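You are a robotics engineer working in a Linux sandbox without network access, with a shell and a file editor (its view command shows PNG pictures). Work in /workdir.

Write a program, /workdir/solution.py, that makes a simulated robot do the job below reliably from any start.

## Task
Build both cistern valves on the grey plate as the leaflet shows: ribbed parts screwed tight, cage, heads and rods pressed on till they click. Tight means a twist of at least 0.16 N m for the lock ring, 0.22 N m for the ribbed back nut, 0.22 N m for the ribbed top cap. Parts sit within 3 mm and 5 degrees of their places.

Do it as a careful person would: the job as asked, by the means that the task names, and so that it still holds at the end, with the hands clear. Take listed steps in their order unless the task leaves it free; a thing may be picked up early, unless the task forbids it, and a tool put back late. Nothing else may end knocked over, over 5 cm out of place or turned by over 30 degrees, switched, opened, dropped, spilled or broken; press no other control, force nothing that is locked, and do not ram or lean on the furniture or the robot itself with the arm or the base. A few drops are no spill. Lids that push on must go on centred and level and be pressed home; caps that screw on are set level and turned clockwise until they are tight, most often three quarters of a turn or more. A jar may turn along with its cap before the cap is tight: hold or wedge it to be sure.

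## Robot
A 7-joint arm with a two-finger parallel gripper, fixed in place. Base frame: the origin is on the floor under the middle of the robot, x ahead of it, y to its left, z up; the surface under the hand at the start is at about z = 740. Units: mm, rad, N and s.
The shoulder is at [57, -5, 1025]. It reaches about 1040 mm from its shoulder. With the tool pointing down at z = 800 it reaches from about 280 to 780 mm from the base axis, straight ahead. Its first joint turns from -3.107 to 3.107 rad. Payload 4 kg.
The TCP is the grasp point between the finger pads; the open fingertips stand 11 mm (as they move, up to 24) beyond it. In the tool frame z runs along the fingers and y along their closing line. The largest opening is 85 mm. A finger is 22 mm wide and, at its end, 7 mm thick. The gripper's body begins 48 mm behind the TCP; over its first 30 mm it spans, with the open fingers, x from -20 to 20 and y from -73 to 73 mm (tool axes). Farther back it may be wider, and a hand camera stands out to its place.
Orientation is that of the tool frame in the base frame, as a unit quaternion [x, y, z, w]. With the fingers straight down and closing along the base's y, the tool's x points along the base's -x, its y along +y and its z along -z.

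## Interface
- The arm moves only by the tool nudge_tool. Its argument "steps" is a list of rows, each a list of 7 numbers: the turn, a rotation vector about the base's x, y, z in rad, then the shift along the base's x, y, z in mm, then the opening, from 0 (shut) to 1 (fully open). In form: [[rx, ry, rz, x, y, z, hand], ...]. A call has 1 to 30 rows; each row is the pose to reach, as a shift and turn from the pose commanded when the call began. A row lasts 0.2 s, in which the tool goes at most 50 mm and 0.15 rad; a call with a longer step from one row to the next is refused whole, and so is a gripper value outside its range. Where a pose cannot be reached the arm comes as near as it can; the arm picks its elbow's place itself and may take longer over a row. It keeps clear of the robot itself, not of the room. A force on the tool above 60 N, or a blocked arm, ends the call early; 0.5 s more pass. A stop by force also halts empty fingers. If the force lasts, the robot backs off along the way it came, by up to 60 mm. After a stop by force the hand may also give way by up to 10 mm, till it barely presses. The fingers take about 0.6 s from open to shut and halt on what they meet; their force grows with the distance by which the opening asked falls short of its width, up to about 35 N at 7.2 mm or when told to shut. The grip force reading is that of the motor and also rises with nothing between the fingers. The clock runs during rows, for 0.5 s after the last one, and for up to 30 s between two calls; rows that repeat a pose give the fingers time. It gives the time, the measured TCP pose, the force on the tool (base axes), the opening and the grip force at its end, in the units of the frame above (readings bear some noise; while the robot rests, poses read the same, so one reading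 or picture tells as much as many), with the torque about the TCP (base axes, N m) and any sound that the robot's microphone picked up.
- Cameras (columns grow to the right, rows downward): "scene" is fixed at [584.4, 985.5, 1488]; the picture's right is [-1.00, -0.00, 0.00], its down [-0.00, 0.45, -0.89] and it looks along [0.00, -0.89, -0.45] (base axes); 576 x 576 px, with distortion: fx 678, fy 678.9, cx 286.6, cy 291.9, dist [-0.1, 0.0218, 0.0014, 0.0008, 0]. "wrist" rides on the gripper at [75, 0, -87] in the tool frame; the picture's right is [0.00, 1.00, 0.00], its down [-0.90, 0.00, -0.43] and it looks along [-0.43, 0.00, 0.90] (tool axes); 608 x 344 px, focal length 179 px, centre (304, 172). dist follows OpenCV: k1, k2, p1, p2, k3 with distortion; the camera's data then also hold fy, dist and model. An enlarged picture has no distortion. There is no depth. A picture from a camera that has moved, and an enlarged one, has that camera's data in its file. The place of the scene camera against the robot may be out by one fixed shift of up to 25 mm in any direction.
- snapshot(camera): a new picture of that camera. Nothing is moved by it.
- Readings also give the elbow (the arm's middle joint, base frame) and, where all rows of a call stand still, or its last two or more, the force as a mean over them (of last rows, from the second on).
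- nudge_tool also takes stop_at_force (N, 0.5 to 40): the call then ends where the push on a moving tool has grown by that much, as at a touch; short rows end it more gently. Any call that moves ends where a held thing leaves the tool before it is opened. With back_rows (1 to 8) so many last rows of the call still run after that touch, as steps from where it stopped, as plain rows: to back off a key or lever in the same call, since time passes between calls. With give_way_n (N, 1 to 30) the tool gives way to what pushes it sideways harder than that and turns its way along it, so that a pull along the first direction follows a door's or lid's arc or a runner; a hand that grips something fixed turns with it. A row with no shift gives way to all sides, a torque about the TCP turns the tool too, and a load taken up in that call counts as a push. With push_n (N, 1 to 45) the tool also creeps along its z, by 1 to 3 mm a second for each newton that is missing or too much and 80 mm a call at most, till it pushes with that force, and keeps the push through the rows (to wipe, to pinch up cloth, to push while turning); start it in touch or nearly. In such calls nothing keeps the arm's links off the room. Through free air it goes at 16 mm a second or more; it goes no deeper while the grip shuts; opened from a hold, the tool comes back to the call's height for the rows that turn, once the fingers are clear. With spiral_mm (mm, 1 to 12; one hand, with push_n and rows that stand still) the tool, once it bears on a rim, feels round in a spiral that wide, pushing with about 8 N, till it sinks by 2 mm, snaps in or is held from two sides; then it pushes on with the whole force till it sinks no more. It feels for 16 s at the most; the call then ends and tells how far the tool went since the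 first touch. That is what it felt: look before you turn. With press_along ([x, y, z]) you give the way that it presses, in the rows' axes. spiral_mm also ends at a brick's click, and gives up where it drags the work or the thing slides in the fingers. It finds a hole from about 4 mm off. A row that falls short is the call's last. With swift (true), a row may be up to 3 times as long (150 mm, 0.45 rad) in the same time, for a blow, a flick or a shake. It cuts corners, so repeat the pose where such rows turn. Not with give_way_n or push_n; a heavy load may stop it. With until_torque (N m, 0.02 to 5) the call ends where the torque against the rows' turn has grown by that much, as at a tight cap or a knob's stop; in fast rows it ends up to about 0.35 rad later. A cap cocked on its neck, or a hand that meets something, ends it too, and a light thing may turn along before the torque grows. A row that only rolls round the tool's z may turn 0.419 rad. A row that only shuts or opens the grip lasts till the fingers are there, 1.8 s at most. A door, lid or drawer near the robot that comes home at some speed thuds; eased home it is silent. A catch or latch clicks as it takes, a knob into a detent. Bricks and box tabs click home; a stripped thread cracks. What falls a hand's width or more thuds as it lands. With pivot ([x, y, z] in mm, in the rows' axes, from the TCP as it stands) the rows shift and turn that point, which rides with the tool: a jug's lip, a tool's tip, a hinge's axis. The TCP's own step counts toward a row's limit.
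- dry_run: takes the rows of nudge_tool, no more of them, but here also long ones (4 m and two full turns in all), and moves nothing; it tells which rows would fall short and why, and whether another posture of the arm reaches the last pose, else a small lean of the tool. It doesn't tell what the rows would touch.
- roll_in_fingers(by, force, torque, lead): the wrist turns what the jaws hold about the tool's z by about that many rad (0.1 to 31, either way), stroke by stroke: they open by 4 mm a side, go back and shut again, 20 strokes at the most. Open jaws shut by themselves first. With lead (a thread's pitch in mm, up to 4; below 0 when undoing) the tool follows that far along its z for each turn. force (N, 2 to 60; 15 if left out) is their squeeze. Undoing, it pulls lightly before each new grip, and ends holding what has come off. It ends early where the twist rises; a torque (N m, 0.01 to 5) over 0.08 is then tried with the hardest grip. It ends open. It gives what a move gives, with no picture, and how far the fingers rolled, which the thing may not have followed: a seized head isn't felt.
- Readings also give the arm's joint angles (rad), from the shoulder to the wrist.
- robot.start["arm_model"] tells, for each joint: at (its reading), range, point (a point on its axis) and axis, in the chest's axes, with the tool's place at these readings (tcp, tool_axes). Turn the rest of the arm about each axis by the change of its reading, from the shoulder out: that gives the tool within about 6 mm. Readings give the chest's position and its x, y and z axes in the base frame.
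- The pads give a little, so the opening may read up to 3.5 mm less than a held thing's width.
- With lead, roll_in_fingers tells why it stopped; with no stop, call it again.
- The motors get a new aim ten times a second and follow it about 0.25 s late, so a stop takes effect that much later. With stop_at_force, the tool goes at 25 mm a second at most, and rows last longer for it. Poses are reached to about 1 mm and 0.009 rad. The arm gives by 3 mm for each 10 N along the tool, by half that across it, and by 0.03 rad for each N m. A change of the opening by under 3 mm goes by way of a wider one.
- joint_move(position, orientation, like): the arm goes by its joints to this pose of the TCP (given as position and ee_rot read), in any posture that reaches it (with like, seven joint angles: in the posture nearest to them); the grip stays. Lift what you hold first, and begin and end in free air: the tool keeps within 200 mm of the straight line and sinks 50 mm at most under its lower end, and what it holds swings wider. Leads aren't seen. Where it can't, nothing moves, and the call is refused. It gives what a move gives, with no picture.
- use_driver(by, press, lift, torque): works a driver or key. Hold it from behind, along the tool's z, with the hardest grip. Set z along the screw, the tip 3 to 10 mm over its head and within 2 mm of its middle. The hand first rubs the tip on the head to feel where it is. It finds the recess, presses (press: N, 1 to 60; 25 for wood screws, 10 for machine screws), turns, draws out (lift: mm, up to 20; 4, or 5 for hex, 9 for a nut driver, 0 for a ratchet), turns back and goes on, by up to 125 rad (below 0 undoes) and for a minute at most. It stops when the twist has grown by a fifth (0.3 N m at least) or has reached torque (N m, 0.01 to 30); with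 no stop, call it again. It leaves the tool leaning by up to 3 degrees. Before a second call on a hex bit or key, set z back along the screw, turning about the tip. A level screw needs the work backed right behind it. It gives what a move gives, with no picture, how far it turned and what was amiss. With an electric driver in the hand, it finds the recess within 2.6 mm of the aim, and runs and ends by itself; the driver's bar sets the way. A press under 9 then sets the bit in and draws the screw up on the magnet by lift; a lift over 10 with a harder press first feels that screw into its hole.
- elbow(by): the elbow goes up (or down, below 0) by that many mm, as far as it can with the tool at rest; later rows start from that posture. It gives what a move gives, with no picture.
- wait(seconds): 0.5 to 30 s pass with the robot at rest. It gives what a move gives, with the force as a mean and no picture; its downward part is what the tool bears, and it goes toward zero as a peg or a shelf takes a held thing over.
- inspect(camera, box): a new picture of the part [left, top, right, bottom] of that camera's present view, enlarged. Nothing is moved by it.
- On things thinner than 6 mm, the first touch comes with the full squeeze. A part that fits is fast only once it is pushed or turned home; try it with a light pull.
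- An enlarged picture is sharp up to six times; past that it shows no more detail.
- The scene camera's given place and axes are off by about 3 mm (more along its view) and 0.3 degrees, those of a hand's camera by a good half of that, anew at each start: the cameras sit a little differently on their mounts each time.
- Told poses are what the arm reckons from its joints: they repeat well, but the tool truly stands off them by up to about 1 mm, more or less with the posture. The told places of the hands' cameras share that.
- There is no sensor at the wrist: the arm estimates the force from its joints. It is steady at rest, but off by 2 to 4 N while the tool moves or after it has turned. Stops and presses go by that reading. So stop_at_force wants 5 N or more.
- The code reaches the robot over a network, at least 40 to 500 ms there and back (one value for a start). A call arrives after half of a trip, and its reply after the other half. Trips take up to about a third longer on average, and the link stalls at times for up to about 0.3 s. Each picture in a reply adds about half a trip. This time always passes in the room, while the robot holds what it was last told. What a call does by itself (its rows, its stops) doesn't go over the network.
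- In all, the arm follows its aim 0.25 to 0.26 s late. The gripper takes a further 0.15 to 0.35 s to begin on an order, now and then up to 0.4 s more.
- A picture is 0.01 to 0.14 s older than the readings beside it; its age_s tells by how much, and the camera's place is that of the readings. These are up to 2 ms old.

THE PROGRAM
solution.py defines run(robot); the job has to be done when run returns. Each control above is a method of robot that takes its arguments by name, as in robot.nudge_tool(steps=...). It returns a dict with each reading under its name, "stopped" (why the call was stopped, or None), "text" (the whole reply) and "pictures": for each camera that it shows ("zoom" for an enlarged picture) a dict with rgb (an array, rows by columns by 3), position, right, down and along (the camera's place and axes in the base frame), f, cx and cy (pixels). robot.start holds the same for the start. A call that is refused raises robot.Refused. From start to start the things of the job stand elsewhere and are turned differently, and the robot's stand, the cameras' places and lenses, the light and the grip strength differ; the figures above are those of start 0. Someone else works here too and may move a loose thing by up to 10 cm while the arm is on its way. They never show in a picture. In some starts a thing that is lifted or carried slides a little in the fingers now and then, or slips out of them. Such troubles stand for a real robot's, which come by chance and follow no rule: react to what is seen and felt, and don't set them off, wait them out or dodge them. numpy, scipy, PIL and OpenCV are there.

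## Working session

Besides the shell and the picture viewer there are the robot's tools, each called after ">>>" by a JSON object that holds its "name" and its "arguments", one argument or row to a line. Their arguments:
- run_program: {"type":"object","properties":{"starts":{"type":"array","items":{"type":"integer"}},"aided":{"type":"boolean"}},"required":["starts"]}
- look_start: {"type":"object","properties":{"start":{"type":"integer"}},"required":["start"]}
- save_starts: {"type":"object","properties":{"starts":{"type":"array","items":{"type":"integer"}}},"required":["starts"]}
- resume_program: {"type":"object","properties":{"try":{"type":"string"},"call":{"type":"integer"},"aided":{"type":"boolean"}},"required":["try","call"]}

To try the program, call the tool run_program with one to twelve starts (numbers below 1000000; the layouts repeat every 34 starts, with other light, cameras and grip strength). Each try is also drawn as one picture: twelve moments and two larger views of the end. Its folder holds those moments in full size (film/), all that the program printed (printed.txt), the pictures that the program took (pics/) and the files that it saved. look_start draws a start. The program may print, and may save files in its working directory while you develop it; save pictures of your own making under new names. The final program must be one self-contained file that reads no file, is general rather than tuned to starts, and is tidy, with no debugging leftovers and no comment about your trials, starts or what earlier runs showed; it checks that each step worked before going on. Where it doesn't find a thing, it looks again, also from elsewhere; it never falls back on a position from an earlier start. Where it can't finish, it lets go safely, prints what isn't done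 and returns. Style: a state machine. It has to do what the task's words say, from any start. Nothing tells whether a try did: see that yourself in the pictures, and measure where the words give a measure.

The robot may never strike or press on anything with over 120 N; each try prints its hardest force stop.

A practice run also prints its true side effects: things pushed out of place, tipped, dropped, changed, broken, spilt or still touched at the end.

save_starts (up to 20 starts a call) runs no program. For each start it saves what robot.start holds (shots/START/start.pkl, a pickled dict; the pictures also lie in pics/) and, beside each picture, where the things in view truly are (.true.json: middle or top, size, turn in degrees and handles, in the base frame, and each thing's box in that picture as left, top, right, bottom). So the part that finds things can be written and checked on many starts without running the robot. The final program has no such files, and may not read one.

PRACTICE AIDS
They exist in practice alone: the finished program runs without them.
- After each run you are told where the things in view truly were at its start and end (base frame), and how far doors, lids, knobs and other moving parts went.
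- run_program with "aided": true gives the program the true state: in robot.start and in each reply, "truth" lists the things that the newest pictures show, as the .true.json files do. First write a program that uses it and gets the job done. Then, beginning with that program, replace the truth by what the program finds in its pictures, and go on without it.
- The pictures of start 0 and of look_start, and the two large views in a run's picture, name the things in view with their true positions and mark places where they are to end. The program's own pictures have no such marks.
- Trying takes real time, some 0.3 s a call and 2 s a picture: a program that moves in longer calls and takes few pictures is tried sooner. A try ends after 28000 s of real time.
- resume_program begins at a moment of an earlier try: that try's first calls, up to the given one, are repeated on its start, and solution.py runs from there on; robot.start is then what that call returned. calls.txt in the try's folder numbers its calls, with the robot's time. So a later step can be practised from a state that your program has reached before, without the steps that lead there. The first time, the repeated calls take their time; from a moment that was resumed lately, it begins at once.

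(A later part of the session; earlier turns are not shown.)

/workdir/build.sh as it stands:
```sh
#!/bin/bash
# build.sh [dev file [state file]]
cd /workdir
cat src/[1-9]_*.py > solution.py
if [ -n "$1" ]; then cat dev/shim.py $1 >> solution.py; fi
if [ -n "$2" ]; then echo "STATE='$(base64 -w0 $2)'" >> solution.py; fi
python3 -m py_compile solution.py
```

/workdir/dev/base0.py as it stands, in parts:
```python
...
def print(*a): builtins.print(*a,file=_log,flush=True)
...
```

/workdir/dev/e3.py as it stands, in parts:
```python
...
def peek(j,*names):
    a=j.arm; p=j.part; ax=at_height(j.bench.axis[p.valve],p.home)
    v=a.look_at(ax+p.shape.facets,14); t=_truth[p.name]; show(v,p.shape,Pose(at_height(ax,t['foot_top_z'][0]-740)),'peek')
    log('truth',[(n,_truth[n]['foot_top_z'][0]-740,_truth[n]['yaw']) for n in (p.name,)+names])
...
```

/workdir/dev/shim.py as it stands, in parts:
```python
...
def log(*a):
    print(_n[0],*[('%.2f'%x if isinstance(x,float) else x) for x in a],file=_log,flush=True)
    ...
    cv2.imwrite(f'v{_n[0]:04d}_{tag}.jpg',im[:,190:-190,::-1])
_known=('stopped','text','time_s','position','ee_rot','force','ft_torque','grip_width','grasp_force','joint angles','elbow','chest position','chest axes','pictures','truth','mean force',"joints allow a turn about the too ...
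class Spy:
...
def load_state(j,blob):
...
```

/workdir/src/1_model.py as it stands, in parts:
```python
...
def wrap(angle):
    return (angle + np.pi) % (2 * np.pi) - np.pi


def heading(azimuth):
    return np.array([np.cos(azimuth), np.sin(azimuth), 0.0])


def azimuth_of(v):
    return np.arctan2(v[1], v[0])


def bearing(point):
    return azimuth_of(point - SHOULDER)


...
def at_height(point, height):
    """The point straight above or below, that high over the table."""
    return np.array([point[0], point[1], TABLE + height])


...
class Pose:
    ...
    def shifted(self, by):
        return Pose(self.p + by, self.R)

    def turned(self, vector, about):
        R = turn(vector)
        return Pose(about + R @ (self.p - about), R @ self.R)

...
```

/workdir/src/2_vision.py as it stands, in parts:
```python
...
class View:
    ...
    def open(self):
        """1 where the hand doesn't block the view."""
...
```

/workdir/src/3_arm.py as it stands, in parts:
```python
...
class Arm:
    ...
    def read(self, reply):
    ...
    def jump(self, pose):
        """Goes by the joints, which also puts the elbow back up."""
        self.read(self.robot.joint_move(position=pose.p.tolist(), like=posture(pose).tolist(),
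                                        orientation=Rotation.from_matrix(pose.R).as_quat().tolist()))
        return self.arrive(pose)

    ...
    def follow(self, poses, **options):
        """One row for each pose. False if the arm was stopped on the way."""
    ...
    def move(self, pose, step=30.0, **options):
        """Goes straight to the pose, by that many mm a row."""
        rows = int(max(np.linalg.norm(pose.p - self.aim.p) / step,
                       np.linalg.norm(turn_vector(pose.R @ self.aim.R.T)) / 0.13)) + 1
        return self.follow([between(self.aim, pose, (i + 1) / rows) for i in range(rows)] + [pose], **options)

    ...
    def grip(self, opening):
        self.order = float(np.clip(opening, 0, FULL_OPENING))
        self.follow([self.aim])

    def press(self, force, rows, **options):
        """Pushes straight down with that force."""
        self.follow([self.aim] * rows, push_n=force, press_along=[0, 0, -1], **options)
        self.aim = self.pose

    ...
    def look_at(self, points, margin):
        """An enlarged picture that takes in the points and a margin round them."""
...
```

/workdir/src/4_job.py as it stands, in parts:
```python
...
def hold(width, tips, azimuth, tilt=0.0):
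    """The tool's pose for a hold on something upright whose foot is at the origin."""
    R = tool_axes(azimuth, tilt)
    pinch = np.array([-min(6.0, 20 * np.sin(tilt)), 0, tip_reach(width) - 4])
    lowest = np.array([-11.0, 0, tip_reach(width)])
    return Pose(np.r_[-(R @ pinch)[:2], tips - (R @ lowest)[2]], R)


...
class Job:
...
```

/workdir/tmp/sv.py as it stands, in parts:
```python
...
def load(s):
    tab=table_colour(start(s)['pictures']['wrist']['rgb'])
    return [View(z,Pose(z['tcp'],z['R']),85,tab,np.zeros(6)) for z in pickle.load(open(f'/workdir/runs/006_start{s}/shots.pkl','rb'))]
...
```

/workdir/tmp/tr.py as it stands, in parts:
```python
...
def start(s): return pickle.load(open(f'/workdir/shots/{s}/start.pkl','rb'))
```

```bash
cd /workdir; cat > tmp/tq.py <<'E'
import sys,re
on=False; out=[]
for l in open(sys.argv[1]):
    if '===== '+sys.argv[2] in l: on=True
    if not on: continue
    m=re.search(r"\] F \[(.*?)\] T \[(.*?)\] w (\S+) q3,6,7 \[(.*?)\] t \S+ (.*)",l)
    if m and ('until_torque' in l or 'heard' in l):
        u=re.search(r"until_torque': ([\d.]+)",l); z=re.search(r", ([\d.]+)\] F",l)
        print(l.split()[0],u and u[1],'z',z[1],'F',[round(float(x)) for x in m[1].split(',')],'Tz',prev,'->',m[2].split(',')[2],'q7',m[4].split(',')[2],m[5][:18],m[5][m[5].find('{'):] if '{' in m[5] else '')
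    if m: prev=m[2].split(',')[2]
    if 'truth [' in l: print('   ',l.strip().replace("'",""))
E
python3 tmp/tq.py runs/010_start40/log.txt ribbed; grep -m1 -o 'stopped in row[^{]*torque[^{]*' runs/010_start40/log.txt; echo; python3 tmp/tq.py runs/010_start74/log.txt lock; echo;  python3 tmp/tq.py runs/010_start6/log.txt ribbed
```

```text
    69 truth [(ribbed top cap, 159.0, 37.0), (inlet head, 117.0, 174.0)]
70 0.3 z 923.3 F [0, 0, 1] Tz  0.19 ->  -0.04 q7  -0.13   
71 0.3 z 922.9 F [1, 1, 4] Tz  -0.04 ->  -0.11 q7  -1.19   
72 0.3 z 922.5 F [0, 1, 5] Tz  -0.11 ->  0.18 q7  -2.25   
    73 truth [(ribbed top cap, 158.0, -169.0), (inlet head, 117.0, 172.0)]
78 0.3 z 921.5 F [0, -2, -2] Tz  0.21 ->  0.01 q7  1.74   
79 0.3 z 921.0 F [1, 0, 1] Tz  0.01 ->  -0.21 q7  0.68   
80 0.3 z 920.6 F [0, 5, 1] Tz  -0.21 ->  -0.06 q7  -0.38   
81 0.3 z 920.0 F [1, 2, 0] Tz  -0.06 ->  0.19 q7  -1.13 stopped in row 5:  
    82 truth [(ribbed top cap, 156.0, -63.0), (inlet head, 117.0, 171.0)]
83 0.3 z 919.5 F [0, 0, 1] Tz  0.19 ->  -0.05 q7  -2.23   
    84 truth [(ribbed top cap, 156.0, -132.0), (inlet head, 117.0, 170.0)]
89 0.3 z 919.2 F [0, 2, 0] Tz  -0.08 ->  -0.11 q7  1.74   
90 0.3 z 918.7 F [0, 2, 0] Tz  -0.11 ->  0.09 q7  0.69   
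91 0.3 z 918.3 F [1, 0, 0] Tz  0.09 ->  0.01 q7  -0.37   
92 0.3 z 917.8 F [2, 4, 3] Tz  0.01 ->  -0.14 q7  -1.45   
93 0.3 z 917.3 F [0, 1, 0] Tz  -0.14 ->  0.23 q7  -2.56   
    94 truth [(ribbed top cap, 153.0, -116.0), (inlet head, 117.0, 167.0)]
99 0.3 z 917.0 F [-2, 0, -1] Tz  0.03 ->  -0.03 q7  1.75   
100 0.3 z 916.5 F [1, 3, 1] Tz  -0.03 ->  -0.07 q7  0.69   
101 0.3 z 916.0 F [2, 1, 0] Tz  -0.07 ->  0.1 q7  -0.37   
102 0.3 z 915.7 F [2, 2, 4] Tz  0.1 ->  -0.11 q7  -1.45   
103 0.3 z 916.0 F [0, 2, 2] Tz  -0.11 ->  0.2 q7  -2.22 stopped in row 6:  
    104 truth [(ribbed top cap, 152.0, -79.0), (inlet head, 117.0, 61.0)]
    105 truth [(ribbed top cap, 152.0, -79.0), (inlet head, 117.0, 61.0)]
110 0.4 z 915.8 F [-1, -1, -1] Tz  0.13 ->  0.06 q7  1.74   
111 0.4 z 915.8 F [1, 2, 0] Tz  0.06 ->  -0.15 q7  0.7   
112 0.4 z 916.0 F [2, 1, 1] Tz  -0.15 ->  0.06 q7  -0.36   
113 0.4 z 915.9 F [1, 2, 2] Tz  0.06 ->  0.03 q7  -1.45   
114 0.4 z 915.9 F [2, 2, 3] Tz  0.03 ->  -0.05 q7  -2.55   
    115 truth [(ribbed top cap, 152.0, -61.0), (inlet head, 117.0, 81.0)]
120 0.4 z 916.4 F [-2, 1, 2] Tz  0.03 ->  -0.2 q7  1.75   
121 0.4 z 916.3 F [1, 1, 4] Tz  -0.2 ->  0.35 q7  0.7   
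122 0.4 z 916.3 F [2, 3, 1] Tz  0.35 ->  0.0 q7  -0.36   
123 0.4 z 916.3 F [1, 1, 5] Tz  0.0 ->  0.08 q7  -1.45   
124 0.4 z 916.3 F [3, 2, 5] Tz  0.08 ->  0.11 q7  -2.56   
    125 truth [(ribbed top cap, 152.0, -45.0), (inlet head, 117.0, 98.0)]
130 0.4 z 916.1 F [-1, 0, 2] Tz  -0.1 ->  -0.13 q7  1.75   
131 0.4 z 916.0 F [0, 2, 1] Tz  -0.13 ->  0.04 q7  0.7   
132 0.4 z 916.0 F [2, 1, 3] Tz  0.04 ->  -0.08 q7  -0.37   
133 0.4 z 916.0 F [2, 2, 4] Tz  -0.08 ->  0.13 q7  -1.45   
134 0.4 z 915.9 F [0, 2, 4] Tz  0.13 ->  -0.03 q7  -2.54   
    135 truth [(ribbed top cap, 152.0, -28.0), (inlet head, 117.0, 116.0)]
140 0.4 z 915.9 F [-1, -1, 3] Tz  0.07 ->  -0.2 q7  1.75   
141 0.4 z 915.8 F [-1, 2, 2] Tz  -0.2 ->  0.04 q7  0.71   
142 0.4 z 915.9 F [2, 0, 1] Tz  0.04 ->  0.09 q7  -0.36   
143 0.4 z 915.9 F [2, 3, 3] Tz  0.09 ->  0.01 q7  -1.44   
144 0.4 z 915.9 F [2, 2, 5] Tz  0.01 ->  0.1 q7  -2.54   
    145 truth [(ribbed top cap, 152.0, -11.0), (inlet head, 117.0, 133.0)]
150 0.4 z 915.6 F [0, 1, 0] Tz  0.09 ->  -0.06 q7  1.75   
151 0.4 z 915.6 F [0, 2, -1] Tz  -0.06 ->  0.03 q7  0.7   
152 0.4 z 915.9 F [2, 1, 3] Tz  0.03 ->  0.2 q7  -0.36   
153 0.4 z 915.7 F [1, 2, 3] Tz  0.2 ->  -0.14 q7  -1.45   
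154 0.4 z 915.7 F [1, 1, 2] Tz  -0.14 ->  0.1 q7  -2.55   
    155 truth [(ribbed top cap, 152.0, 5.0), (inlet head, 117.0, 150.0)]
stopped in row 5: the torque grew by the amount asked; the commanded pose is now the measured one 

49 None z 893.3 F [0, 0, -1] Tz  0.09 ->  -0.1 q7  0.03 stopped in row 20: {'heard': 'pop'}
    50 truth [(lock ring, 129.0, 42.0), (valve cage, 24.0, -158.0)]
51 0.3 z 893.1 F [1, 1, 3] Tz  -0.1 ->  0.17 q7  -1.02   
52 0.3 z 892.8 F [2, 0, 2] Tz  0.17 ->  0.19 q7  -2.08   
53 0.3 z 892.4 F [2, 3, 0] Tz  0.19 ->  0.26 q7  -3.06 stopped in row 7:  
    54 truth [(lock ring, 128.0, -164.0), (valve cage, 24.0, 110.0)]
    55 truth [(lock ring, 128.0, -164.0), (valve cage, 24.0, 110.0)]
60 0.3 z 891.1 F [-3, -2, 3] Tz  -0.02 ->  -0.26 q7  1.75   
61 0.3 z 891.1 F [0, 0, 4] Tz  -0.26 ->  0.03 q7  0.7   
62 0.3 z 891.0 F [2, -1, 1] Tz  0.03 ->  0.08 q7  -0.37   
63 0.3 z 890.6 F [2, 2, 3] Tz  0.08 ->  0.24 q7  -1.47   
64 0.3 z 890.1 F [0, 2, 1] Tz  0.24 ->  0.26 q7  -2.59   
    65 truth [(lock ring, 127.0, -149.0), (valve cage, 24.0, -85.0)]
70 0.3 z 889.1 F [-2, 0, 3] Tz  -0.09 ->  -0.11 q7  1.75   
71 0.3 z 888.8 F [1, -1, 4] Tz  -0.11 ->  -0.14 q7  0.69   
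72 0.3 z 888.5 F [0, 0, 3] Tz  -0.14 ->  0.21 q7  -0.38   
73 0.3 z 888.1 F [2, 1, 3] Tz  0.21 ->  0.13 q7  -1.48   
74 0.3 z 887.8 F [3, 1, 4] Tz  0.13 ->  0.18 q7  -2.6   
    75 truth [(lock ring, 125.0, -134.0), (valve cage, 24.0, 145.0)]
80 0.3 z 886.4 F [-1, -1, 4] Tz  -0.11 ->  -0.07 q7  1.75   
81 0.3 z 886.2 F [2, -1, 4] Tz  -0.07 ->  -0.07 q7  0.7   
82 0.3 z 886.1 F [0, 1, 0] Tz  -0.07 ->  0.06 q7  -0.38   
83 0.3 z 885.8 F [2, 0, 4] Tz  0.06 ->  0.22 q7  -1.47   
84 0.3 z 885.2 F [2, 2, 3] Tz  0.22 ->  0.16 q7  -2.59   
    85 truth [(lock ring, 124.0, -120.0), (valve cage, 24.0, -42.0)]
90 0.3 z 884.1 F [0, -2, 3] Tz  -0.13 ->  -0.12 q7  1.75   
91 0.3 z 884.1 F [-1, 0, 4] Tz  -0.12 ->  0.04 q7  0.69   
92 0.3 z 883.9 F [0, 0, 2] Tz  0.04 ->  0.07 q7  -0.38   
93 0.3 z 883.8 F [1, 1, 2] Tz  0.07 ->  0.12 q7  -1.47   
94 0.3 z 883.8 F [3, 2, 3] Tz  0.12 ->  0.18 q7  -2.6   
    95 truth [(lock ring, 123.0, -105.0), (valve cage, 24.0, 50.0)]
100 0.3 z 883.0 F [2, -2, 2] Tz  -0.01 ->  -0.21 q7  1.76   
101 0.3 z 883.1 F [-1, -1, 2] Tz  -0.21 ->  -0.03 q7  0.71   
102 0.3 z 883.2 F [0, 1, 2] Tz  -0.03 ->  0.15 q7  -0.36   
103 0.3 z 883.1 F [0, 0, 1] Tz  0.15 ->  0.13 q7  -1.45   
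104 0.3 z 883.1 F [3, 3, 1] Tz  0.13 ->  0.19 q7  -2.56   
    105 truth [(lock ring, 123.0, -89.0), (valve cage, 24.0, 70.0)]
110 0.3 z 883.2 F [-1, -1, 3] Tz  0.04 ->  -0.26 q7  1.75   
111 0.3 z 883.2 F [0, -1, 3] Tz  -0.26 ->  -0.05 q7  0.69   
112 0.3 z 883.3 F [1, -1, 2] Tz  -0.05 ->  0.04 q7  -0.37   
113 0.3 z 883.2 F [2, 2, 2] Tz  0.04 ->  0.08 q7  -1.45   
114 0.3 z 883.2 F [0, 2, 0] Tz  0.08 ->  0.26 q7  -2.32 stopped in row 6:  
    115 truth [(lock ring, 123.0, -58.0), (valve cage, 24.0, 122.0)]
    116 truth [(lock ring, 123.0, -58.0), (valve cage, 24.0, 121.0)]
121 0.4 z 883.3 F [-1, -2, 4] Tz  0.04 ->  -0.17 q7  1.75   
122 0.4 z 883.2 F [1, -1, 1] Tz  -0.17 ->  -0.04 q7  0.69   
123 0.4 z 883.2 F [0, 1, 3] Tz  -0.04 ->  0.05 q7  -0.38   
124 0.4 z 883.2 F [0, 0, 2] Tz  0.05 ->  0.23 q7  -1.46   
125 0.4 z 883.1 F [3, 1, 2] Tz  0.23 ->  0.24 q7  -2.59   
    126 truth [(lock ring, 123.0, -43.0), (valve cage, 24.0, -176.0)]
131 0.4 z 883.2 F [-2, -1, 4] Tz  -0.11 ->  -0.11 q7  1.75   
132 0.4 z 883.2 F [1, -2, 2] Tz  -0.11 ->  -0.08 q7  0.7   
133 0.4 z 883.3 F [1, 1, 3] Tz  -0.08 ->  0.09 q7  -0.36   
134 0.4 z 883.0 F [1, 0, 0] Tz  0.09 ->  0.21 q7  -1.46   
135 0.4 z 883.0 F [2, 3, 2] Tz  0.21 ->  0.21 q7  -2.57   
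    136 truth [(lock ring, 122.0, -27.0), (valve cage, 24.0, -139.0)]

    57 truth [(ribbed back nut, 40.0, -165.0)]
59 0.3 z 809.8 F [4, -2, 1] Tz  -0.1 ->  0.24 q7  1.48   
63 0.3 z 809.8 F [3, -2, 2] Tz  0.12 ->  0.07 q7  1.47   
67 0.3 z 809.4 F [7, -2, 1] Tz  -0.07 ->  0.0 q7  1.44   
71 0.3 z 808.5 F [7, 0, 1] Tz  -0.08 ->  -0.05 q7  1.41   
    75 truth [(ribbed back nut, 38.0, 104.0)]
77 0.3 z 807.6 F [0, 2, 0] Tz  -0.05 ->  -0.06 q7  1.78   
81 0.3 z 807.2 F [1, 2, 2] Tz  0.08 ->  0.03 q7  1.77   
85 0.3 z 807.0 F [0, 0, 2] Tz  0.04 ->  -0.01 q7  1.76   
89 0.3 z 806.0 F [-2, 2, 2] Tz  -0.07 ->  0.09 q7  1.74   
    93 truth [(ribbed back nut, 35.0, 18.0)]
95 0.3 z 805.3 F [0, 1, 1] Tz  0.13 ->  -0.08 q7  1.78   
99 0.3 z 804.5 F [-2, 2, 1] Tz  -0.25 ->  -0.03 q7  1.79   
103 0.3 z 803.9 F [-1, 0, 0] Tz  0.33 ->  -0.17 q7  1.76   
    106 truth [(ribbed back nut, 34.0, 41.0)]
108 0.3 z 803.3 F [0, 0, 2] Tz  -0.06 ->  0.01 q7  1.74   
    112 truth [(ribbed back nut, 33.0, -71.0)]
114 0.3 z 802.7 F [0, 0, 1] Tz  0.03 ->  -0.07 q7  1.78   
    117 truth [(ribbed back nut, 32.0, 175.0)]
119 0.3 z 802.4 F [1, 1, 0] Tz  -0.06 ->  -0.09 q7  1.78   
    122 truth [(ribbed back nut, 32.0, 63.0)]
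124 0.3 z 801.6 F [0, 1, 0] Tz  0.06 ->  -0.18 q7  1.77   
    127 truth [(ribbed back nut, 31.0, -47.0)]
129 0.3 z 801.5 F [1, 0, -1] Tz  -0.03 ->  -0.34 q7  1.76   
    133 truth [(ribbed back nut, 31.0, -159.0)]
135 0.3 z 800.3 F [0, 0, 1] Tz  -0.04 ->  -0.15 q7  1.79   
    138 truth [(ribbed back nut, 30.0, 90.0)]
140 0.3 z 800.1 F [-1, -2, 1] Tz  0.13 ->  -0.08 q7  1.78   
    143 truth [(ribbed back nut, 30.0, -23.0)]
145 0.3 z 799.0 F [3, 2, 0] Tz  -0.14 ->  -0.04 q7  1.77   
    148 truth [(ribbed back nut, 29.0, -135.0)]
150 0.3 z 799.2 F [-1, 0, 1] Tz  0.05 ->  -0.4 q7  2.19 stopped in row 8:  
    154 truth [(ribbed back nut, 29.0, -177.0)]
156 0.3 z 800.0 F [3, 0, 1] Tz  -0.08 ->  0.26 q7  2.62 stopped in row 2:  
    159 truth [(ribbed back nut, 29.0, 176.0)]
161 0.4 z 799.3 F [1, 0, 1] Tz  0.2 ->  -0.47 q7  2.63 stopped in row 2:  
    164 truth [(ribbed back nut, 29.0, 175.0)]
166 0.5 z 799.4 F [1, -2, 0] Tz  -0.14 ->  -0.09 q7  2.61 stopped in row 2:  
    169 truth [(ribbed back nut, 29.0, 173.0)]
171 0.7 z 798.4 F [2, 0, -1] Tz  -0.12 ->  -0.12 q7  1.75   
    175 truth [(ribbed back nut, 29.0, 172.0)]
177 0.7 z 799.5 F [-1, 1, 1] Tz  0.02 ->  -0.37 q7  2.51 stopped in row 3:  
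    180 truth [(ribbed back nut, 29.0, 172.0)]
182 1 z 798.3 F [2, 2, 1] Tz  -0.38 ->  0.51 q7  1.77   
    185 truth [(ribbed back nut, 29.0, 171.0)]
```

```bash
cd /workdir
grep -h heard runs/010_start{40,74}/log.txt | cut -c1-170 ; tmp/L 010_start74 28 36 200; ls runs/010_start40/*.gz runs/010_start74/*.gz
cat > dev/e4.py <<'E'
def run(robot):
    j=Job(Spy(robot)); a=j.arm; load_state(j,STATE); b=j.bench; p=j.part=b['ribbed top cap']; other='inlet head'; axis=b.axis[p.valve]; foot=152
    a.aim=a.pose; a.order=0
    at=lambda an,d=(0,0,0): hold(p.width,p.tips,bearing(axis)+an).shifted(at_height(axis,foot)+d)
    def yaws():
        a.look_at(at_height(axis,foot)+p.shape.facets,14); return np.array([_truth[n]['yaw'] for n in (p.name,other)])
    def reset():
        a.grip(62); a.jump(at(1.0)); a.follow([at(1.0)]*2)
    y=[yaws()]
    def rep(tag):
        y.append(yaws()); log('RES',tag,'turned',(y[-1]-y[-2]+180)%360-180,'rel',(y[-1][0]-y[-1][1])%360,'F',a.force,'grip',a.reply['grasp_force'],a.opening,'z',a.pose.p[2],(a.reply['stopped'] or '')[:18],a.reply.get('heard'),_truth[other]['tilt'],_truth[other]['foot_top_z'][0]-740)
    arc=lambda d=(0,0,0),n=10:[at(x,d) for x in np.linspace(1,0,n+1)[1:]]+[at(0,d)]*2
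    for w in (47.7,47.2,46.5,45.5,44):
        reset(); a.grip(w); a.follow([a.aim]*3); a.follow(arc()); rep(f'width {w}')
    for f in (12,22,32):
        reset(); a.grip(0); a.follow([at(1)]*8+arc(),push_n=f,press_along=[0,0,-1],until_torque=0.42); a.aim=a.pose; rep(f'push {f}')
    for s in (1.5,3,4.5):
        d=s*heading(bearing(axis)+0.5+np.pi/2)
        reset(); a.grip(0); a.follow([at(1,d)]*4); log('side',a.force); a.follow(arc(d),until_torque=0.42); rep(f'side {s}')
E
./build.sh dev/e4.py runs/010_start40/state0069.gz
```

```text
33   > nudge {'push_n': 30, 'n': 8, 'last': [0.0, 0.0, 0.0, 0.0, 0.0, 0.0, 0.0]} [492.0, -357.6, 907.7] F [-5.05, 4.99, 21.41] T [0.18, 0.17, 0.04] w 36.70 q3,6,7 [0.01, 
33   > nudge {'stop_at_force': 7, 'n': 27, 'last': [0.0, 0.0, 0.0, 0.0, 0.0, -77.12, 0.0]} [565.0, -283.1, 879.1] F [1.2, 0.4, 0.7] T [-0.12, 0.32, 0.04] w 39.60 q3,6,7 [
49   > nudge {'stop_at_force': 7, 'n': 25, 'last': [0.0, 0.0, 0.0, 0.0, 0.0, -71.0, 0.0]} [564.7, -283.1, 893.3] F [0.5, 0.4, -1.2] T [-0.05, 0.14, -0.1] w 51.30 q3,6,7 [
28   > nudge {n:2,last:[0,0,0,0,0,0,0.0]} [561.5,-177.7,989.8] F [-1.08,-0.85,-1.75] T [0.08,-0.24,-0.01] w 39.60 q3,6,7 [0.01,1.31,0.01] t 62.30  
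28 place 0.02 30.00
29   > joint {} [565.3,-283.3,1050.8] F [0.1,0.6,-1.0] T [-0.11,0.08,0.03] w 39.60 q3,6,7 [0.02,1.59,0.06] t 64.20  
30 held [-0.13 -0.69  0.  ] 0.29 free [-0.43 -0.67  0.49] [ 0.   -0.02 -0.  ] 0.29
31   > nudge {n:4,last:[-0,0,0,-0.19,-0.68,-17.0,0.0]} [564.8,-283.7,1033.0] F [0.3,-0.1,-0.9] T [0.05,-0.1,0.09] w 39.60 q3,6,7 [0.02,1.54,0.06] t 66.10  
32   > nudge {saf:7,n:30,last:[0,0,0,0,0,-88.98,0.0]} [565.0,-283.2,944.6] F [-1.5,-0.2,-0.3] T [0.05,-0.18,-0.04] w 39.60 q3,6,7 [0.02,1.28,0.06] t 72.80  
33   > nudge {saf:7,n:27,last:[0,0,0,0,0,-77.12,0.0]} [565.0,-283.1,879.1] F [1.2,0.4,0.7] T [-0.12,0.32,0.04] w 39.60 q3,6,7 [0.02,1.11,0.07] t 78.50 STOP25 {heard:snap}
33 insert foot 24.20 entry 171 home 24
34   > nudge {n:1,last:[0,0,0,0,0,0,0.62]} [564.9,-283.1,879.1] F [1.11,0.32,0.33] T [-0.04,0.35,-0.06] w 52.90 q3,6,7 [0.02,1.12,0.07] t 79.80  
35   > nudge {n:8,last:[0,0,0,0,0,91.9,0.62]} [564.6,-283.4,971.2] F [0.6,0.7,-1.1] T [-0.08,0.12,0.05] w 52.90 q3,6,7 [0.03,1.35,0.07] t 82.10  
36 truth ([566.0,-283.0,820.0],foot,24.0,yaw,-158.0,tilt,0,{})
36 ===== lock ring
36 grasp 0.21 (68,(np.float64(2.6645352591003757e-15),np.float64(0.0),30.0))
runs/010_start40/state0019.gz
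runs/010_start40/state0036.gz
runs/010_start40/state0054.gz
runs/010_start40/state0069.gz
runs/010_start74/state0019.gz
runs/010_start74/state0036.gz
runs/010_start74/state0050.gz
```

>>> {"name": "resume_program", "arguments": {
  "try": "010_start40",
  "call": 155,
  "aided": true
}}

```text
start 40: the program crashed; ended at 333 s after 6 calls; force stops 0; side effects: cv cap is still touched; picture: runs/011_start40/film.png
truly, at the start (base frame, mm): flush seal middle [739.0, -167.0, 747.0], turned -125.0 degrees; overflow pipe middle [672.0, -351.0, 807.0], turned 99.0 degrees; weight ring middle [431.0, -180.0, 746.0], turned -45.0 degrees; yellow float middle [462.0, -250.0, 758.0], turned -168.0 degrees; rubber washer middle [289.0, -399.0, 744.0], turned 148.0 degrees; blue float middle [199.0, -672.0, 764.0], turned 131.0 degrees; inlet filter middle [142.0, -433.0, 758.0], turned -177.0 degrees; diaphragm plug middle [350.0, -304.0, 751.0], turned 51.0 degrees; valve cage middle [562.0, -177.0, 796.0], turned -151.0 degrees; lock ring middle [759.0, 30.0, 749.0], turned 72.0 degrees; rod head middle [599.0, 28.0, 758.0], turned 44.0 degrees; green push rod middle [292.0, -257.0, 768.0], turned 76.0 degrees; orange push rod middle [325.0, -447.0, 768.0], turned -92.0 degrees; ribbed back nut middle [563.0, -434.0, 748.0], turned -166.0 degrees; inlet head middle [384.0, -460.0, 764.0], turned 157.0 degrees; ribbed top cap middle [300.0, -570.0, 748.0], turned -35.0 degrees
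truly, at the end (base frame, mm): flush seal middle [739.0, -167.0, 747.0], turned -125.0 degrees; overflow pipe middle [672.0, -351.0, 807.0], turned 99.0 degrees; weight ring middle [431.0, -180.0, 746.0], turned -45.0 degrees; yellow float middle [462.0, -250.0, 758.0], turned -168.0 degrees; rubber washer middle [289.0, -399.0, 744.0], turned 148.0 degrees; blue float middle [199.0, -672.0, 764.0], turned 131.0 degrees; inlet filter middle [142.0, -433.0, 758.0], turned -177.0 degrees; diaphragm plug middle [490.0, -354.0, 907.0], turned 35.0 degrees; valve cage middle [562.0, -177.0, 796.0], turned -151.0 degrees; lock ring middle [759.0, 30.0, 749.0], turned 72.0 degrees; rod head middle [599.0, 28.0, 758.0], turned 44.0 degrees; green push rod middle [292.0, -257.0, 768.0], turned 76.0 degrees; orange push rod middle [325.0, -447.0, 768.0], turned -92.0 degrees; ribbed back nut middle [563.0, -434.0, 748.0], turned -166.0 degrees; inlet head middle [491.0, -355.0, 882.0], turned 153.0 degrees; ribbed top cap middle [490.0, -354.0, 901.0], turned 55.0 degrees
Traceback (most recent call last):
  File "solution.py", line 1065, in run
    reset(); a.grip(w); a.follow([a.aim]*3); a.follow(arc()); rep(f'width {w}')
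    ~~~~~^^
  File "solution.py", line 1059, in reset
    a.grip(62); a.jump(at(1.0)); a.follow([at(1.0)]*2)
                                 ~~~~~~~~^^^^^^^^^^^^^
  File "solution.py", line 709, in follow
    self.read(self.robot.nudge_tool(steps=rows, **options))
              ~~~~~~~~~~~~~~~~~~~~~^^^^^^^^^^^^^^^^^^^^^^^
  File "solution.py", line 1016, in g
    try: r=f(**kw)
           ~^^^^^^
Refused: row 1 steps farther than a row can; nothing moved
```

```bash
cd /workdir; tmp/L 011_start40 0 999 330; tail -8 runs/011_start40/calls.txt | cut -c1-200
```

```text
2   > wait {seconds:0.5} [491.2,-357.4,915.7] F [0.99,1.24,2.03] T [-0.28,0.56,0.09] w 46.80 q3,6,7 [1.33,1.53,-2.55] t 324.00  
73   > nudge {n:1,last:[0,0,0,0,0,0,0.73]} [491.1,-357.4,915.7] F [0.87,1.08,2.14] T [-0.18,0.49,0.06] w 62.00 q3,6,7 [1.33,1.52,-2.55] t 325.30  
74   > joint {} [481.6,-400.3,878.1] F [3.4,-4.8,-3.0] T [0.27,-0.22,-0.12] w 62.40 q3,6,7 [0.43,1.22,-0.07] t 332.70 the arm was blocked (hand on something outside); the commanded pose is now the measured one 
74   !REFUSED nudge_tool row 1 steps farther than a row can; nothing moved
153 320.2 s nudge_tool
154 322.8 s nudge_tool
155 322.8 s inspect
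156 322.9 s snapshot
157 324.0 s wait
158 324.1 s inspect
159 325.3 s nudge_tool
160 332.7 s joint_move
```

```bash
cd /workdir; sed -i 's/a.grip(62); a.jump(at(1.0)); a.follow/a.grip(62); a.move(at(1.0)) if abs(wrap(azimuth_of(a.aim.R[:,0])-bearing(axis)))<2 else (a.move(at(-1)),a.move(at(1))); a.follow/' dev/e4.py; ./build.sh dev/e4.py runs/010_start40/state0069.gz
```

```text
(no output)
```

>>> {"name": "resume_program", "arguments": {
  "try": "010_start40",
  "call": 155,
  "aided": true
}}

```text
start 40: the program ran to its end; ended at 451 s after 78 calls; force stops 0; side effects: cv cap is still touched; picture: runs/012_start40/film.png
truly, at the start (base frame, mm): flush seal middle [739.0, -167.0, 747.0], turned -125.0 degrees; overflow pipe middle [672.0, -351.0, 807.0], turned 99.0 degrees; weight ring middle [431.0, -180.0, 746.0], turned -45.0 degrees; yellow float middle [462.0, -250.0, 758.0], turned -168.0 degrees; rubber washer middle [289.0, -399.0, 744.0], turned 148.0 degrees; blue float middle [199.0, -672.0, 764.0], turned 131.0 degrees; inlet filter middle [142.0, -433.0, 758.0], turned -177.0 degrees; diaphragm plug middle [350.0, -304.0, 751.0], turned 51.0 degrees; valve cage middle [562.0, -177.0, 796.0], turned -151.0 degrees; lock ring middle [759.0, 30.0, 749.0], turned 72.0 degrees; rod head middle [599.0, 28.0, 758.0], turned 44.0 degrees; green push rod middle [292.0, -257.0, 768.0], turned 76.0 degrees; orange push rod middle [325.0, -447.0, 768.0], turned -92.0 degrees; ribbed back nut middle [563.0, -434.0, 748.0], turned -166.0 degrees; inlet head middle [384.0, -460.0, 764.0], turned 157.0 degrees; ribbed top cap middle [300.0, -570.0, 748.0], turned -35.0 degrees
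truly, at the end (base frame, mm): flush seal middle [739.0, -167.0, 747.0], turned -125.0 degrees; overflow pipe middle [672.0, -351.0, 807.0], turned 99.0 degrees; weight ring middle [431.0, -180.0, 746.0], turned -45.0 degrees; yellow float middle [462.0, -250.0, 758.0], turned -168.0 degrees; rubber washer middle [289.0, -399.0, 744.0], turned 148.0 degrees; blue float middle [199.0, -672.0, 764.0], turned 131.0 degrees; inlet filter middle [142.0, -433.0, 758.0], turned -177.0 degrees; diaphragm plug middle [491.0, -357.0, 907.0], turned -69.0 degrees; valve cage middle [562.0, -177.0, 796.0], turned -151.0 degrees; lock ring middle [759.0, 30.0, 749.0], turned 72.0 degrees; rod head middle [599.0, 28.0, 758.0], turned 44.0 degrees; green push rod middle [292.0, -257.0, 768.0], turned 76.0 degrees; orange push rod middle [325.0, -447.0, 768.0], turned -92.0 degrees; ribbed back nut middle [563.0, -434.0, 748.0], turned -166.0 degrees; inlet head middle [491.0, -357.0, 882.0], turned 50.0 degrees; ribbed top cap middle [491.0, -357.0, 901.0], turned -97.0 degrees
```

```bash
cd /workdir; grep -h 'RES\|side \[' $(ls -td runs/*|head -1)/log.txt
```

```text
80 RES width 47.7 turned [ 0. -1.] rel 216.00 F [-0.41 -1.54 -3.25] grip 0.10 48.00 z 916.20  None 1 117.00
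87 RES width 47.2 turned [-15. -14.] rel 215.00 F [-0.17 -2.14 -1.56] grip 2.70 48.00 z 916.00  None 1 117.00
94 RES width 46.5 turned [-5. -5.] rel 215.00 F [-1.1 -1.  -1.6] grip 0.00 60.80 z 916.90 stopped in row 5:  None 1 117.00
101 RES width 45.5 turned [-57. -58.] rel 216.00 F [ 1.36 -2.66 -1.  ] grip 10.30 48.00 z 916.60  None 1 117.00
108 RES width 44 turned [-57. -56.] rel 215.00 F [ 0.05 -0.91 -0.71] grip 17.60 48.00 z 916.60  None 0 117.00
114 RES push 12 turned [-57. -56.] rel 214.00 F [-0.37  0.48 12.08] grip 36.00 48.00 z 916.00  None 1 117.00
120 RES push 22 turned [-49. -49.] rel 214.00 F [-2.95  2.42 22.28] grip 32.20 46.00 z 898.90  None 1 117.00
126 RES push 32 turned [-59. -59.] rel 214.00 F [-3.19  3.6  31.38] grip 27.80 49.50 z 876.30  None 0 117.00
131 side [-0.62 -4.68 -2.1 ]
133 RES side 1.5 turned [-48. -47.] rel 213.00 F [-1.01 -0.43  0.93] grip 36.20 48.00 z 916.70  None 1 117.00
138 side [ 1.08 -3.57  0.5 ]
140 RES side 3 turned [-57. -57.] rel 213.00 F [ 0.7  -3.48  0.26] grip 35.90 48.00 z 916.70  None 0 117.00
145 side [ 1.03 -4.98  1.78]
147 RES side 4.5 turned [-58. -58.] rel 213.00 F [ 0.37 -2.9  -1.9 ] grip 35.40 48.00 z 916.50  None 1 117.00
```

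```bash
cd /workdir && tmp/L 012_start40 90 94 260;  tmp/L 012_start40 111 126 220 | grep push_n; tmp/L 012_start40 143 147 220; grep -o "snap\|pop" runs/012_start40/log.txt; python3 - <<'E'
import pickle
f=open('/workdir/runs/010_start74/views.pkl','rb')
while 1:
    try: v=pickle.load(f)
    except EOFError: break
    if v['tag'] in('placed','peek'): print(v['n'],[ (t['centre'],t['foot_top_z'],t['tilt']) for t in (v['truth']['valve cage'],v['truth'].get('lock ring')) if t])
print(v['truth']['lock ring'])
E
```

```text
90   > nudge {n:2,last:[0,0,0,0,0,0,0.73]} [490.8,-357.7,916.1] F [-0.44,-1.58,-1.54] T [0.33,-0.41,-0.07] w 61.60 q3,6,7 [0.44,1.21,1.21] t 353.90  
91   > nudge {n:1,last:[0,0,0,0,0,0,0.55]} [490.8,-357.7,916.1] F [-0.41,-1.82,-1.46] T [0.34,-0.42,-0.07] w 48.00 q3,6,7 [0.44,1.21,1.21] t 355.80  
92   > nudge {n:3,last:[0,0,0,0,0,0,0.55]} [490.8,-357.7,916.1] F [-0.38,-1.76,-1.52] T [0.31,-0.44,-0.08] w 48.00 q3,6,7 [0.44,1.21,1.21] t 356.90  
93   > nudge {n:12,last:[0,0,-1.0,0,0,0,0.55]} [490.9,-358.0,916.9] F [-1.1,-1.0,-1.6] T [0.18,-0.52,-0.04] w 60.80 q3,6,7 [0.5,1.23,0.94] t 358.40 stopped in row 5:the held thing left the tool; the commanded pose is now the measured one 
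94 RES width 46.5 turned [-5. -5.] rel 215.00 F [-1.1 -1.  -1.6] grip 0.00 60.80 z 916.90 stopped in row 5: None 1 117.00
113   > nudge {push_n:12,until_torque:0.42,n:20,last:[0,0,-1.0,0,0,0,0.0]} [491.6,-357.2,916.0] F [-0.37,0.48,12.08] T [0.43,-0.24,0.12] w 48.00 q3,6,7 [0.63,1.23,0.32] t 389.40  
119   > nudge {push_n:22,until_torque:0.42,n:20,last:[0,0,-1.0,0,0,0,0.0]} [491.3,-357.0,898.9] F [-2.95,2.42,22.28] T [0.29,-0.56,0.1] w 46.00 q3,6,7 [0.58,1.18,0.31] t 402.60  
125   > nudge {push_n:32,until_torque:0.42,n:20,last:[0,0,-1.0,0,0,0,0.0]} [493.7,-359.0,876.3] F [-3.19,3.6,31.38] T [0.45,-0.06,0.01] w 49.50 q3,6,7 [0.53,1.1,0.3] t 415.20  
143   > nudge {n:2,last:[0,0,0,0,0,0,0.73]} [490.9,-357.4,915.8] F [0.1,0.14,1.6] T [-0.16,0.02,0.09] w 62.00 q3,6,7 [0.27,1.19,1.13] t 444.00  
144   > nudge {n:1,last:[0,0,0,0,0,0,0.0]} [490.9,-357.4,916.0] F [0.13,-0.02,1.91] T [-0.08,0.04,0.1] w 48.00 q3,6,7 [0.27,1.19,1.13] t 445.70  
145   > nudge {n:4,last:[0,0,0,0.86,4.42,0,0.0]} [490.8,-356.6,916.0] F [1.03,-4.98,1.78] T [-0.23,-0.11,0.11] w 48.00 q3,6,7 [0.27,1.18,1.13] t 447.10  
145 side [ 1.03 -4.98  1.78]
146   > nudge {until_torque:0.42,n:12,last:[0,0,-1.0,0,0,0,0.0]} [491.0,-356.1,916.5] F [0.37,-2.9,-1.9] T [-0.35,-0.03,0.29] w 48.00 q3,6,7 [0.53,1.21,0.26] t 451.20  
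147 RES side 4.5 turned [-58. -58.] rel 213.00 F [ 0.37 -2.9  -1.9 ] grip 35.40 48.00 z 916.50  None 1 117.00
36 [([566.0, -283.0, 820.0], [764.0, 876.0], 0), ([759.0, 29.0, 749.0], [740.0, 759.0], 0)]
50 [([565.0, -283.0, 820.0], [764.0, 876.0], 0), ([566.0, -283.0, 879.0], [869.0, 888.0], 0)]
54 [([564.0, -283.0, 820.0], [764.0, 877.0], 0), ([564.0, -283.0, 878.0], [868.0, 888.0], 0)]
55 [([564.0, -283.0, 820.0], [764.0, 877.0], 0), ([564.0, -283.0, 878.0], [868.0, 888.0], 0)]
65 [([565.0, -283.0, 820.0], [764.0, 876.0], 0), ([565.0, -283.0, 876.0], [867.0, 886.0], 0)]
75 [([565.0, -283.0, 820.0], [764.0, 876.0], 0), ([565.0, -283.0, 875.0], [865.0, 884.0], 0)]
85 [([565.0, -283.0, 820.0], [764.0, 876.0], 0), ([565.0, -283.0, 873.0], [864.0, 883.0], 0)]
95 [([566.0, -283.0, 820.0], [764.0, 876.0], 0), ([566.0, -283.0, 873.0], [863.0, 882.0], 0)]
105 [([565.0, -282.0, 820.0], [764.0, 876.0], 0), ([565.0, -282.0, 873.0], [863.0, 882.0], 0)]
115 [([565.0, -283.0, 820.0], [764.0, 876.0], 0), ([565.0, -283.0, 873.0], [863.0, 882.0], 0)]
116 [([565.0, -283.0, 820.0], [764.0, 876.0], 0), ([565.0, -283.0, 873.0], [863.0, 882.0], 0)]
126 [([565.0, -283.0, 820.0], [764.0, 876.0], 0), ([565.0, -283.0, 872.0], [863.0, 882.0], 0)]
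136 [([565.0, -283.0, 820.0], [764.0, 876.0], 0), ([565.0, -283.0, 872.0], [862.0, 881.0], 0)]
143 [([565.0, -283.0, 820.0], [764.0, 876.0], 0), ([565.0, -283.0, 872.0], [862.0, 881.0], 0)]
{'name': 'lock ring', 'centre': [565.0, -283.0, 872.0], 'size': [52.0, 52.0, 19.0], 'yaw': -27.0, 'tilt': 0, 'foot_top_z': [862.0, 881.0]}
```

```bash
cd /workdir && cat > tmp/tq2.py <<'E'
import sys,re
prev=None;out=[]
for l in open(sys.argv[1]):
    m=re.search(r"\] F \[(.*?)\] T \[(.*?)\] w (\S+) q3",l)
    if not m: continue
    tz=float(m[2].split(',')[2]); w=float(m[3])
    if prev and prev[2] and w>prev[1]+5: out.append('%s:%.2f'%(l.split()[0],prev[0]-tz))
    prev=(tz,w,'until' in l or "-1.0," in l)
print(' '.join(out))
E
for r in 010_start40 012_start40 010_start74 010_start6 008_start6; do python3 tmp/tq2.py runs/$r/log.txt; done
```

```text
74:0.03 85:0.00 95:-0.02 106:-0.05 116:-0.05 126:0.08 136:0.00 146:0.09 156:0.01
81:0.02 88:0.00 102:-0.01 109:-0.02 115:0.12 121:0.14 127:0.07 134:0.01 141:-0.02
56:0.02 66:0.04 76:0.05 86:-0.08 96:-0.02 106:0.01 117:-0.01 127:0.00 137:0.05
60:0.01 64:0.06 68:-0.10 72:0.09 78:-0.03 82:0.02 86:0.03 90:-0.08 96:0.02 100:-0.04 104:0.01 109:-0.03 115:0.00 120:0.00 125:-0.12 130:-0.11 136:-0.02 141:-0.06 146:0.15 151:-0.48 157:0.05 162:-0.40 167:-0.11 172:-0.02 178:-0.34 183:0.45
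91:0.00 117:-0.08 122:0.02 127:0.00 132:0.06 137:0.04 142:0.02 147:0.02 152:0.00 157:0.04 162:0.00 167:0.03 172:0.07 177:0.08 182:0.13 187:0.10 192:0.00 214:0.01
```

```bash
cd /workdir
python3 - <<'E'
s=open('/workdir/dev/e4.py').read()
s=s[:s.index('    for w in (47.7')]+'''
    def rel(tag):
        rep(tag); t=a.torque.copy(); f=a.force.copy(); c=_truth[p.name]['centre']; a.grip(64); log('RES    held T',t-a.torque,'F',f-a.force,c,a.pose.p,a.reply.get('heard')); a.aim=a.pose
    def reset():
        a.grip(64); a.move(at(-1)) if abs(wrap(azimuth_of(a.aim.R[:,0])-bearing(axis)))>2 else 0; a.move(at(1)); a.follow([at(1.0)]*2); a.grip(0)
    for st in (.41,1.2):
        reset(); t0=a.reply['time_s']
        try: a.follow([at(1-st),at(1-2*st),at(1-2*st)],swift=True); log('RES time',a.reply['time_s']-t0)
        except robot.Refused as e: log('RES',e)
        rel(f'swift {st}')
    for tl in (.05,.1):
        reset(); ax=heading(bearing(axis)+.7); piv=at_height(axis,128)
        T=lambda an: at(an).turned(tl*ax,piv)
        a.follow([T(1)]*3+[T(x) for x in np.linspace(1,.4,8)]+[T(.4)]*2,until_torque=.42); rel(f'tilt {tl}')
    for f in (10,16,22):
        reset(); d=heading(bearing(axis)+0.7+np.pi/2)
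        a.follow([at(1)]*6+[at(x) for x in np.linspace(1,.4,8)]+[at(.4)]*2,push_n=f,press_along=d.tolist(),until_torque=.42); a.aim=a.pose; rel(f'sidepush {f}')
'''
open('/workdir/dev/e5.py','w').write(s)
E
./build.sh dev/e5.py runs/010_start40/state0069.gz
```

```text
(no output)
```

>>> {"name": "resume_program", "arguments": {
  "try": "010_start40",
  "call": 155,
  "aided": true
}}

```text
start 40: the program ran to its end; ended at 399 s after 53 calls; force stops 0; side effects: none; picture: runs/013_start40/film.png
truly, at the start (base frame, mm): flush seal middle [739.0, -167.0, 747.0], turned -125.0 degrees; overflow pipe middle [672.0, -351.0, 807.0], turned 99.0 degrees; weight ring middle [431.0, -180.0, 746.0], turned -45.0 degrees; yellow float middle [462.0, -250.0, 758.0], turned -168.0 degrees; rubber washer middle [289.0, -399.0, 744.0], turned 148.0 degrees; blue float middle [199.0, -672.0, 764.0], turned 131.0 degrees; inlet filter middle [142.0, -433.0, 758.0], turned -177.0 degrees; diaphragm plug middle [350.0, -304.0, 751.0], turned 51.0 degrees; valve cage middle [562.0, -177.0, 796.0], turned -151.0 degrees; lock ring middle [759.0, 30.0, 749.0], turned 72.0 degrees; rod head middle [599.0, 28.0, 758.0], turned 44.0 degrees; green push rod middle [292.0, -257.0, 768.0], turned 76.0 degrees; orange push rod middle [325.0, -447.0, 768.0], turned -92.0 degrees; ribbed back nut middle [563.0, -434.0, 748.0], turned -166.0 degrees; inlet head middle [384.0, -460.0, 764.0], turned 157.0 degrees; ribbed top cap middle [300.0, -570.0, 748.0], turned -35.0 degrees
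truly, at the end (base frame, mm): flush seal middle [739.0, -167.0, 747.0], turned -125.0 degrees; overflow pipe middle [672.0, -351.0, 807.0], turned 99.0 degrees; weight ring middle [431.0, -180.0, 746.0], turned -45.0 degrees; yellow float middle [462.0, -250.0, 758.0], turned -168.0 degrees; rubber washer middle [289.0, -399.0, 744.0], turned 148.0 degrees; blue float middle [199.0, -672.0, 764.0], turned 131.0 degrees; inlet filter middle [142.0, -433.0, 758.0], turned -177.0 degrees; diaphragm plug middle [491.0, -355.0, 908.0], turned -162.0 degrees; valve cage middle [562.0, -177.0, 796.0], turned -151.0 degrees; lock ring middle [759.0, 30.0, 749.0], turned 72.0 degrees; rod head middle [599.0, 28.0, 758.0], turned 44.0 degrees; green push rod middle [292.0, -257.0, 768.0], turned 76.0 degrees; orange push rod middle [325.0, -447.0, 768.0], turned -92.0 degrees; ribbed back nut middle [563.0, -434.0, 748.0], turned -166.0 degrees; inlet head middle [491.0, -356.0, 883.0], turned -42.0 degrees; ribbed top cap middle [491.0, -356.0, 902.0], turned 167.0 degrees
```

```bash
cd /workdir; grep -h 'RES\|side \[' $(ls -td runs/*|head -1)/log.txt
```

```text
78 RES time 1.40
79 RES swift 0.41 turned [-47. -47.] rel 215.00 F [-1.   0.2 -1.2] grip 36.30 46.80 z 916.20  None 0 118.00
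80 RES    held T [0.05 0.09 0.02] F [-0.36  1.2   0.89] [492.0, -357.0, 901.0] [ 490.7 -357.6  916.3] None
84 RES row 1 steps farther than a row can; nothing moved
85 RES swift 1.2 turned [0. 0.] rel 215.00 F [ 0.44 -2.04 -2.21] grip 35.80 48.00 z 916.10  None 0 117.00
86 RES    held T [-0.01 -0.02 -0.01] F [ 0.01 -0.16  0.14] [492.0, -357.0, 901.0] [ 491.3 -357.4  916. ] None
92 RES tilt 0.05 turned [-34. -35.] rel 216.00 F [-0.57  0.15  0.57] grip 35.60 48.00 z 916.90  None 3 116.00
93 RES    held T [-0.21 -0.05  0.03] F [-0.29 -0.02  0.02] [491.0, -359.0, 901.0] [ 490.5 -359.4  916.9] None
99 RES tilt 0.1 turned [-34. -31.] rel 213.00 F [0.56 1.66 0.17] grip 35.70 48.00 z 916.30  None 5 115.00
100 RES    held T [-0.18 -0.02  0.07] F [-0.57  1.02  0.15] [491.0, -360.0, 901.0] [ 490.9 -362.5  915.3] None
106 RES sidepush 10 turned [-36. -35.] rel 212.00 F [ 1.5  -9.76 -1.08] grip 35.50 47.20 z 917.80  None 3 116.00
107 RES    held T [-0.41  0.01  0.1 ] F [ 0.5  -8.49 -0.18] [490.0, -355.0, 901.0] [ 490.5 -355.1  917.8] None
113 RES sidepush 16 turned [-35. -35.] rel 212.00 F [  5.4  -15.72  -0.87] grip 35.40 47.20 z 917.90  None 5 116.00
114 RES    held T [-0.54 -0.06  0.2 ] F [  4.16 -14.02  -0.07] [490.0, -354.0, 902.0] [ 492.7 -353.2  917.9] None
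120 RES sidepush 22 turned [-12.  -9.] rel 209.00 F [ 0.9 -2.3 -1.1] grip 35.50 46.80 z 918.40 stopped in row 11: None 5 116.00
121 RES    held T [ 0.15 -0.02 -0.04] F [ 0.36 -0.64  0.55] [491.0, -354.0, 902.0] [ 491.6 -352.2  918.3] None
```

```bash
cd /workdir
python3 - <<'E'
s=open('/workdir/dev/e5.py').read()
s=s[:s.index('    for st in (.41')]+'''
    for f in (8,12,16,20,20,24,24,28,32,38):
        reset(); d=heading(bearing(axis)+0.7+np.pi/2)
        a.follow([at(1)]*6+[at(x) for x in np.linspace(1,.4,13)]+[at(.4)]*2,push_n=f,press_along=d.tolist()); a.aim=a.pose; rel(f'sidepush {f}'); rep('free')
    reset(); a.press(14,8); rel('level'); rep('free')
'''
open('/workdir/dev/e6.py','w').write(s)
E
./build.sh dev/e6.py runs/010_start40/state0069.gz
```

```text
(no output)
```

>>> {"name": "resume_program", "arguments": {
  "try": "010_start40",
  "call": 155,
  "aided": true
}}

```text
start 40: the program ran to its end; ended at 460 s after 92 calls; force stops 0; side effects: none; picture: runs/014_start40/film.png
truly, at the start (base frame, mm): flush seal middle [739.0, -167.0, 747.0], turned -125.0 degrees; overflow pipe middle [672.0, -351.0, 807.0], turned 99.0 degrees; weight ring middle [431.0, -180.0, 746.0], turned -45.0 degrees; yellow float middle [462.0, -250.0, 758.0], turned -168.0 degrees; rubber washer middle [289.0, -399.0, 744.0], turned 148.0 degrees; blue float middle [199.0, -672.0, 764.0], turned 131.0 degrees; inlet filter middle [142.0, -433.0, 758.0], turned -177.0 degrees; diaphragm plug middle [350.0, -304.0, 751.0], turned 51.0 degrees; valve cage middle [562.0, -177.0, 796.0], turned -151.0 degrees; lock ring middle [759.0, 30.0, 749.0], turned 72.0 degrees; rod head middle [599.0, 28.0, 758.0], turned 44.0 degrees; green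 push rod middle [292.0, -257.0, 768.0], turned 76.0 degrees; orange push rod middle [325.0, -447.0, 768.0], turned -92.0 degrees; ribbed back nut middle [563.0, -434.0, 748.0], turned -166.0 degrees; inlet head middle [384.0, -460.0, 764.0], turned 157.0 degrees; ribbed top cap middle [300.0, -570.0, 748.0], turned -35.0 degrees
truly, at the end (base frame, mm): flush seal middle [739.0, -167.0, 747.0], turned -125.0 degrees; overflow pipe middle [672.0, -351.0, 807.0], turned 99.0 degrees; weight ring middle [431.0, -180.0, 746.0], turned -45.0 degrees; yellow float middle [462.0, -250.0, 758.0], turned -168.0 degrees; rubber washer middle [289.0, -399.0, 744.0], turned 148.0 degrees; blue float middle [199.0, -672.0, 764.0], turned 131.0 degrees; inlet filter middle [142.0, -433.0, 758.0], turned -177.0 degrees; diaphragm plug middle [493.0, -354.0, 906.0], turned 140.0 degrees; valve cage middle [562.0, -177.0, 796.0], turned -151.0 degrees; lock ring middle [759.0, 30.0, 749.0], turned 72.0 degrees; rod head middle [599.0, 28.0, 758.0], turned 44.0 degrees; green push rod middle [292.0, -257.0, 768.0], turned 76.0 degrees; orange push rod middle [325.0, -447.0, 768.0], turned -92.0 degrees; ribbed back nut middle [563.0, -434.0, 748.0], turned -166.0 degrees; inlet head middle [492.0, -356.0, 882.0], turned -99.0 degrees; ribbed top cap middle [492.0, -355.0, 900.0], turned 105.0 degrees
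```

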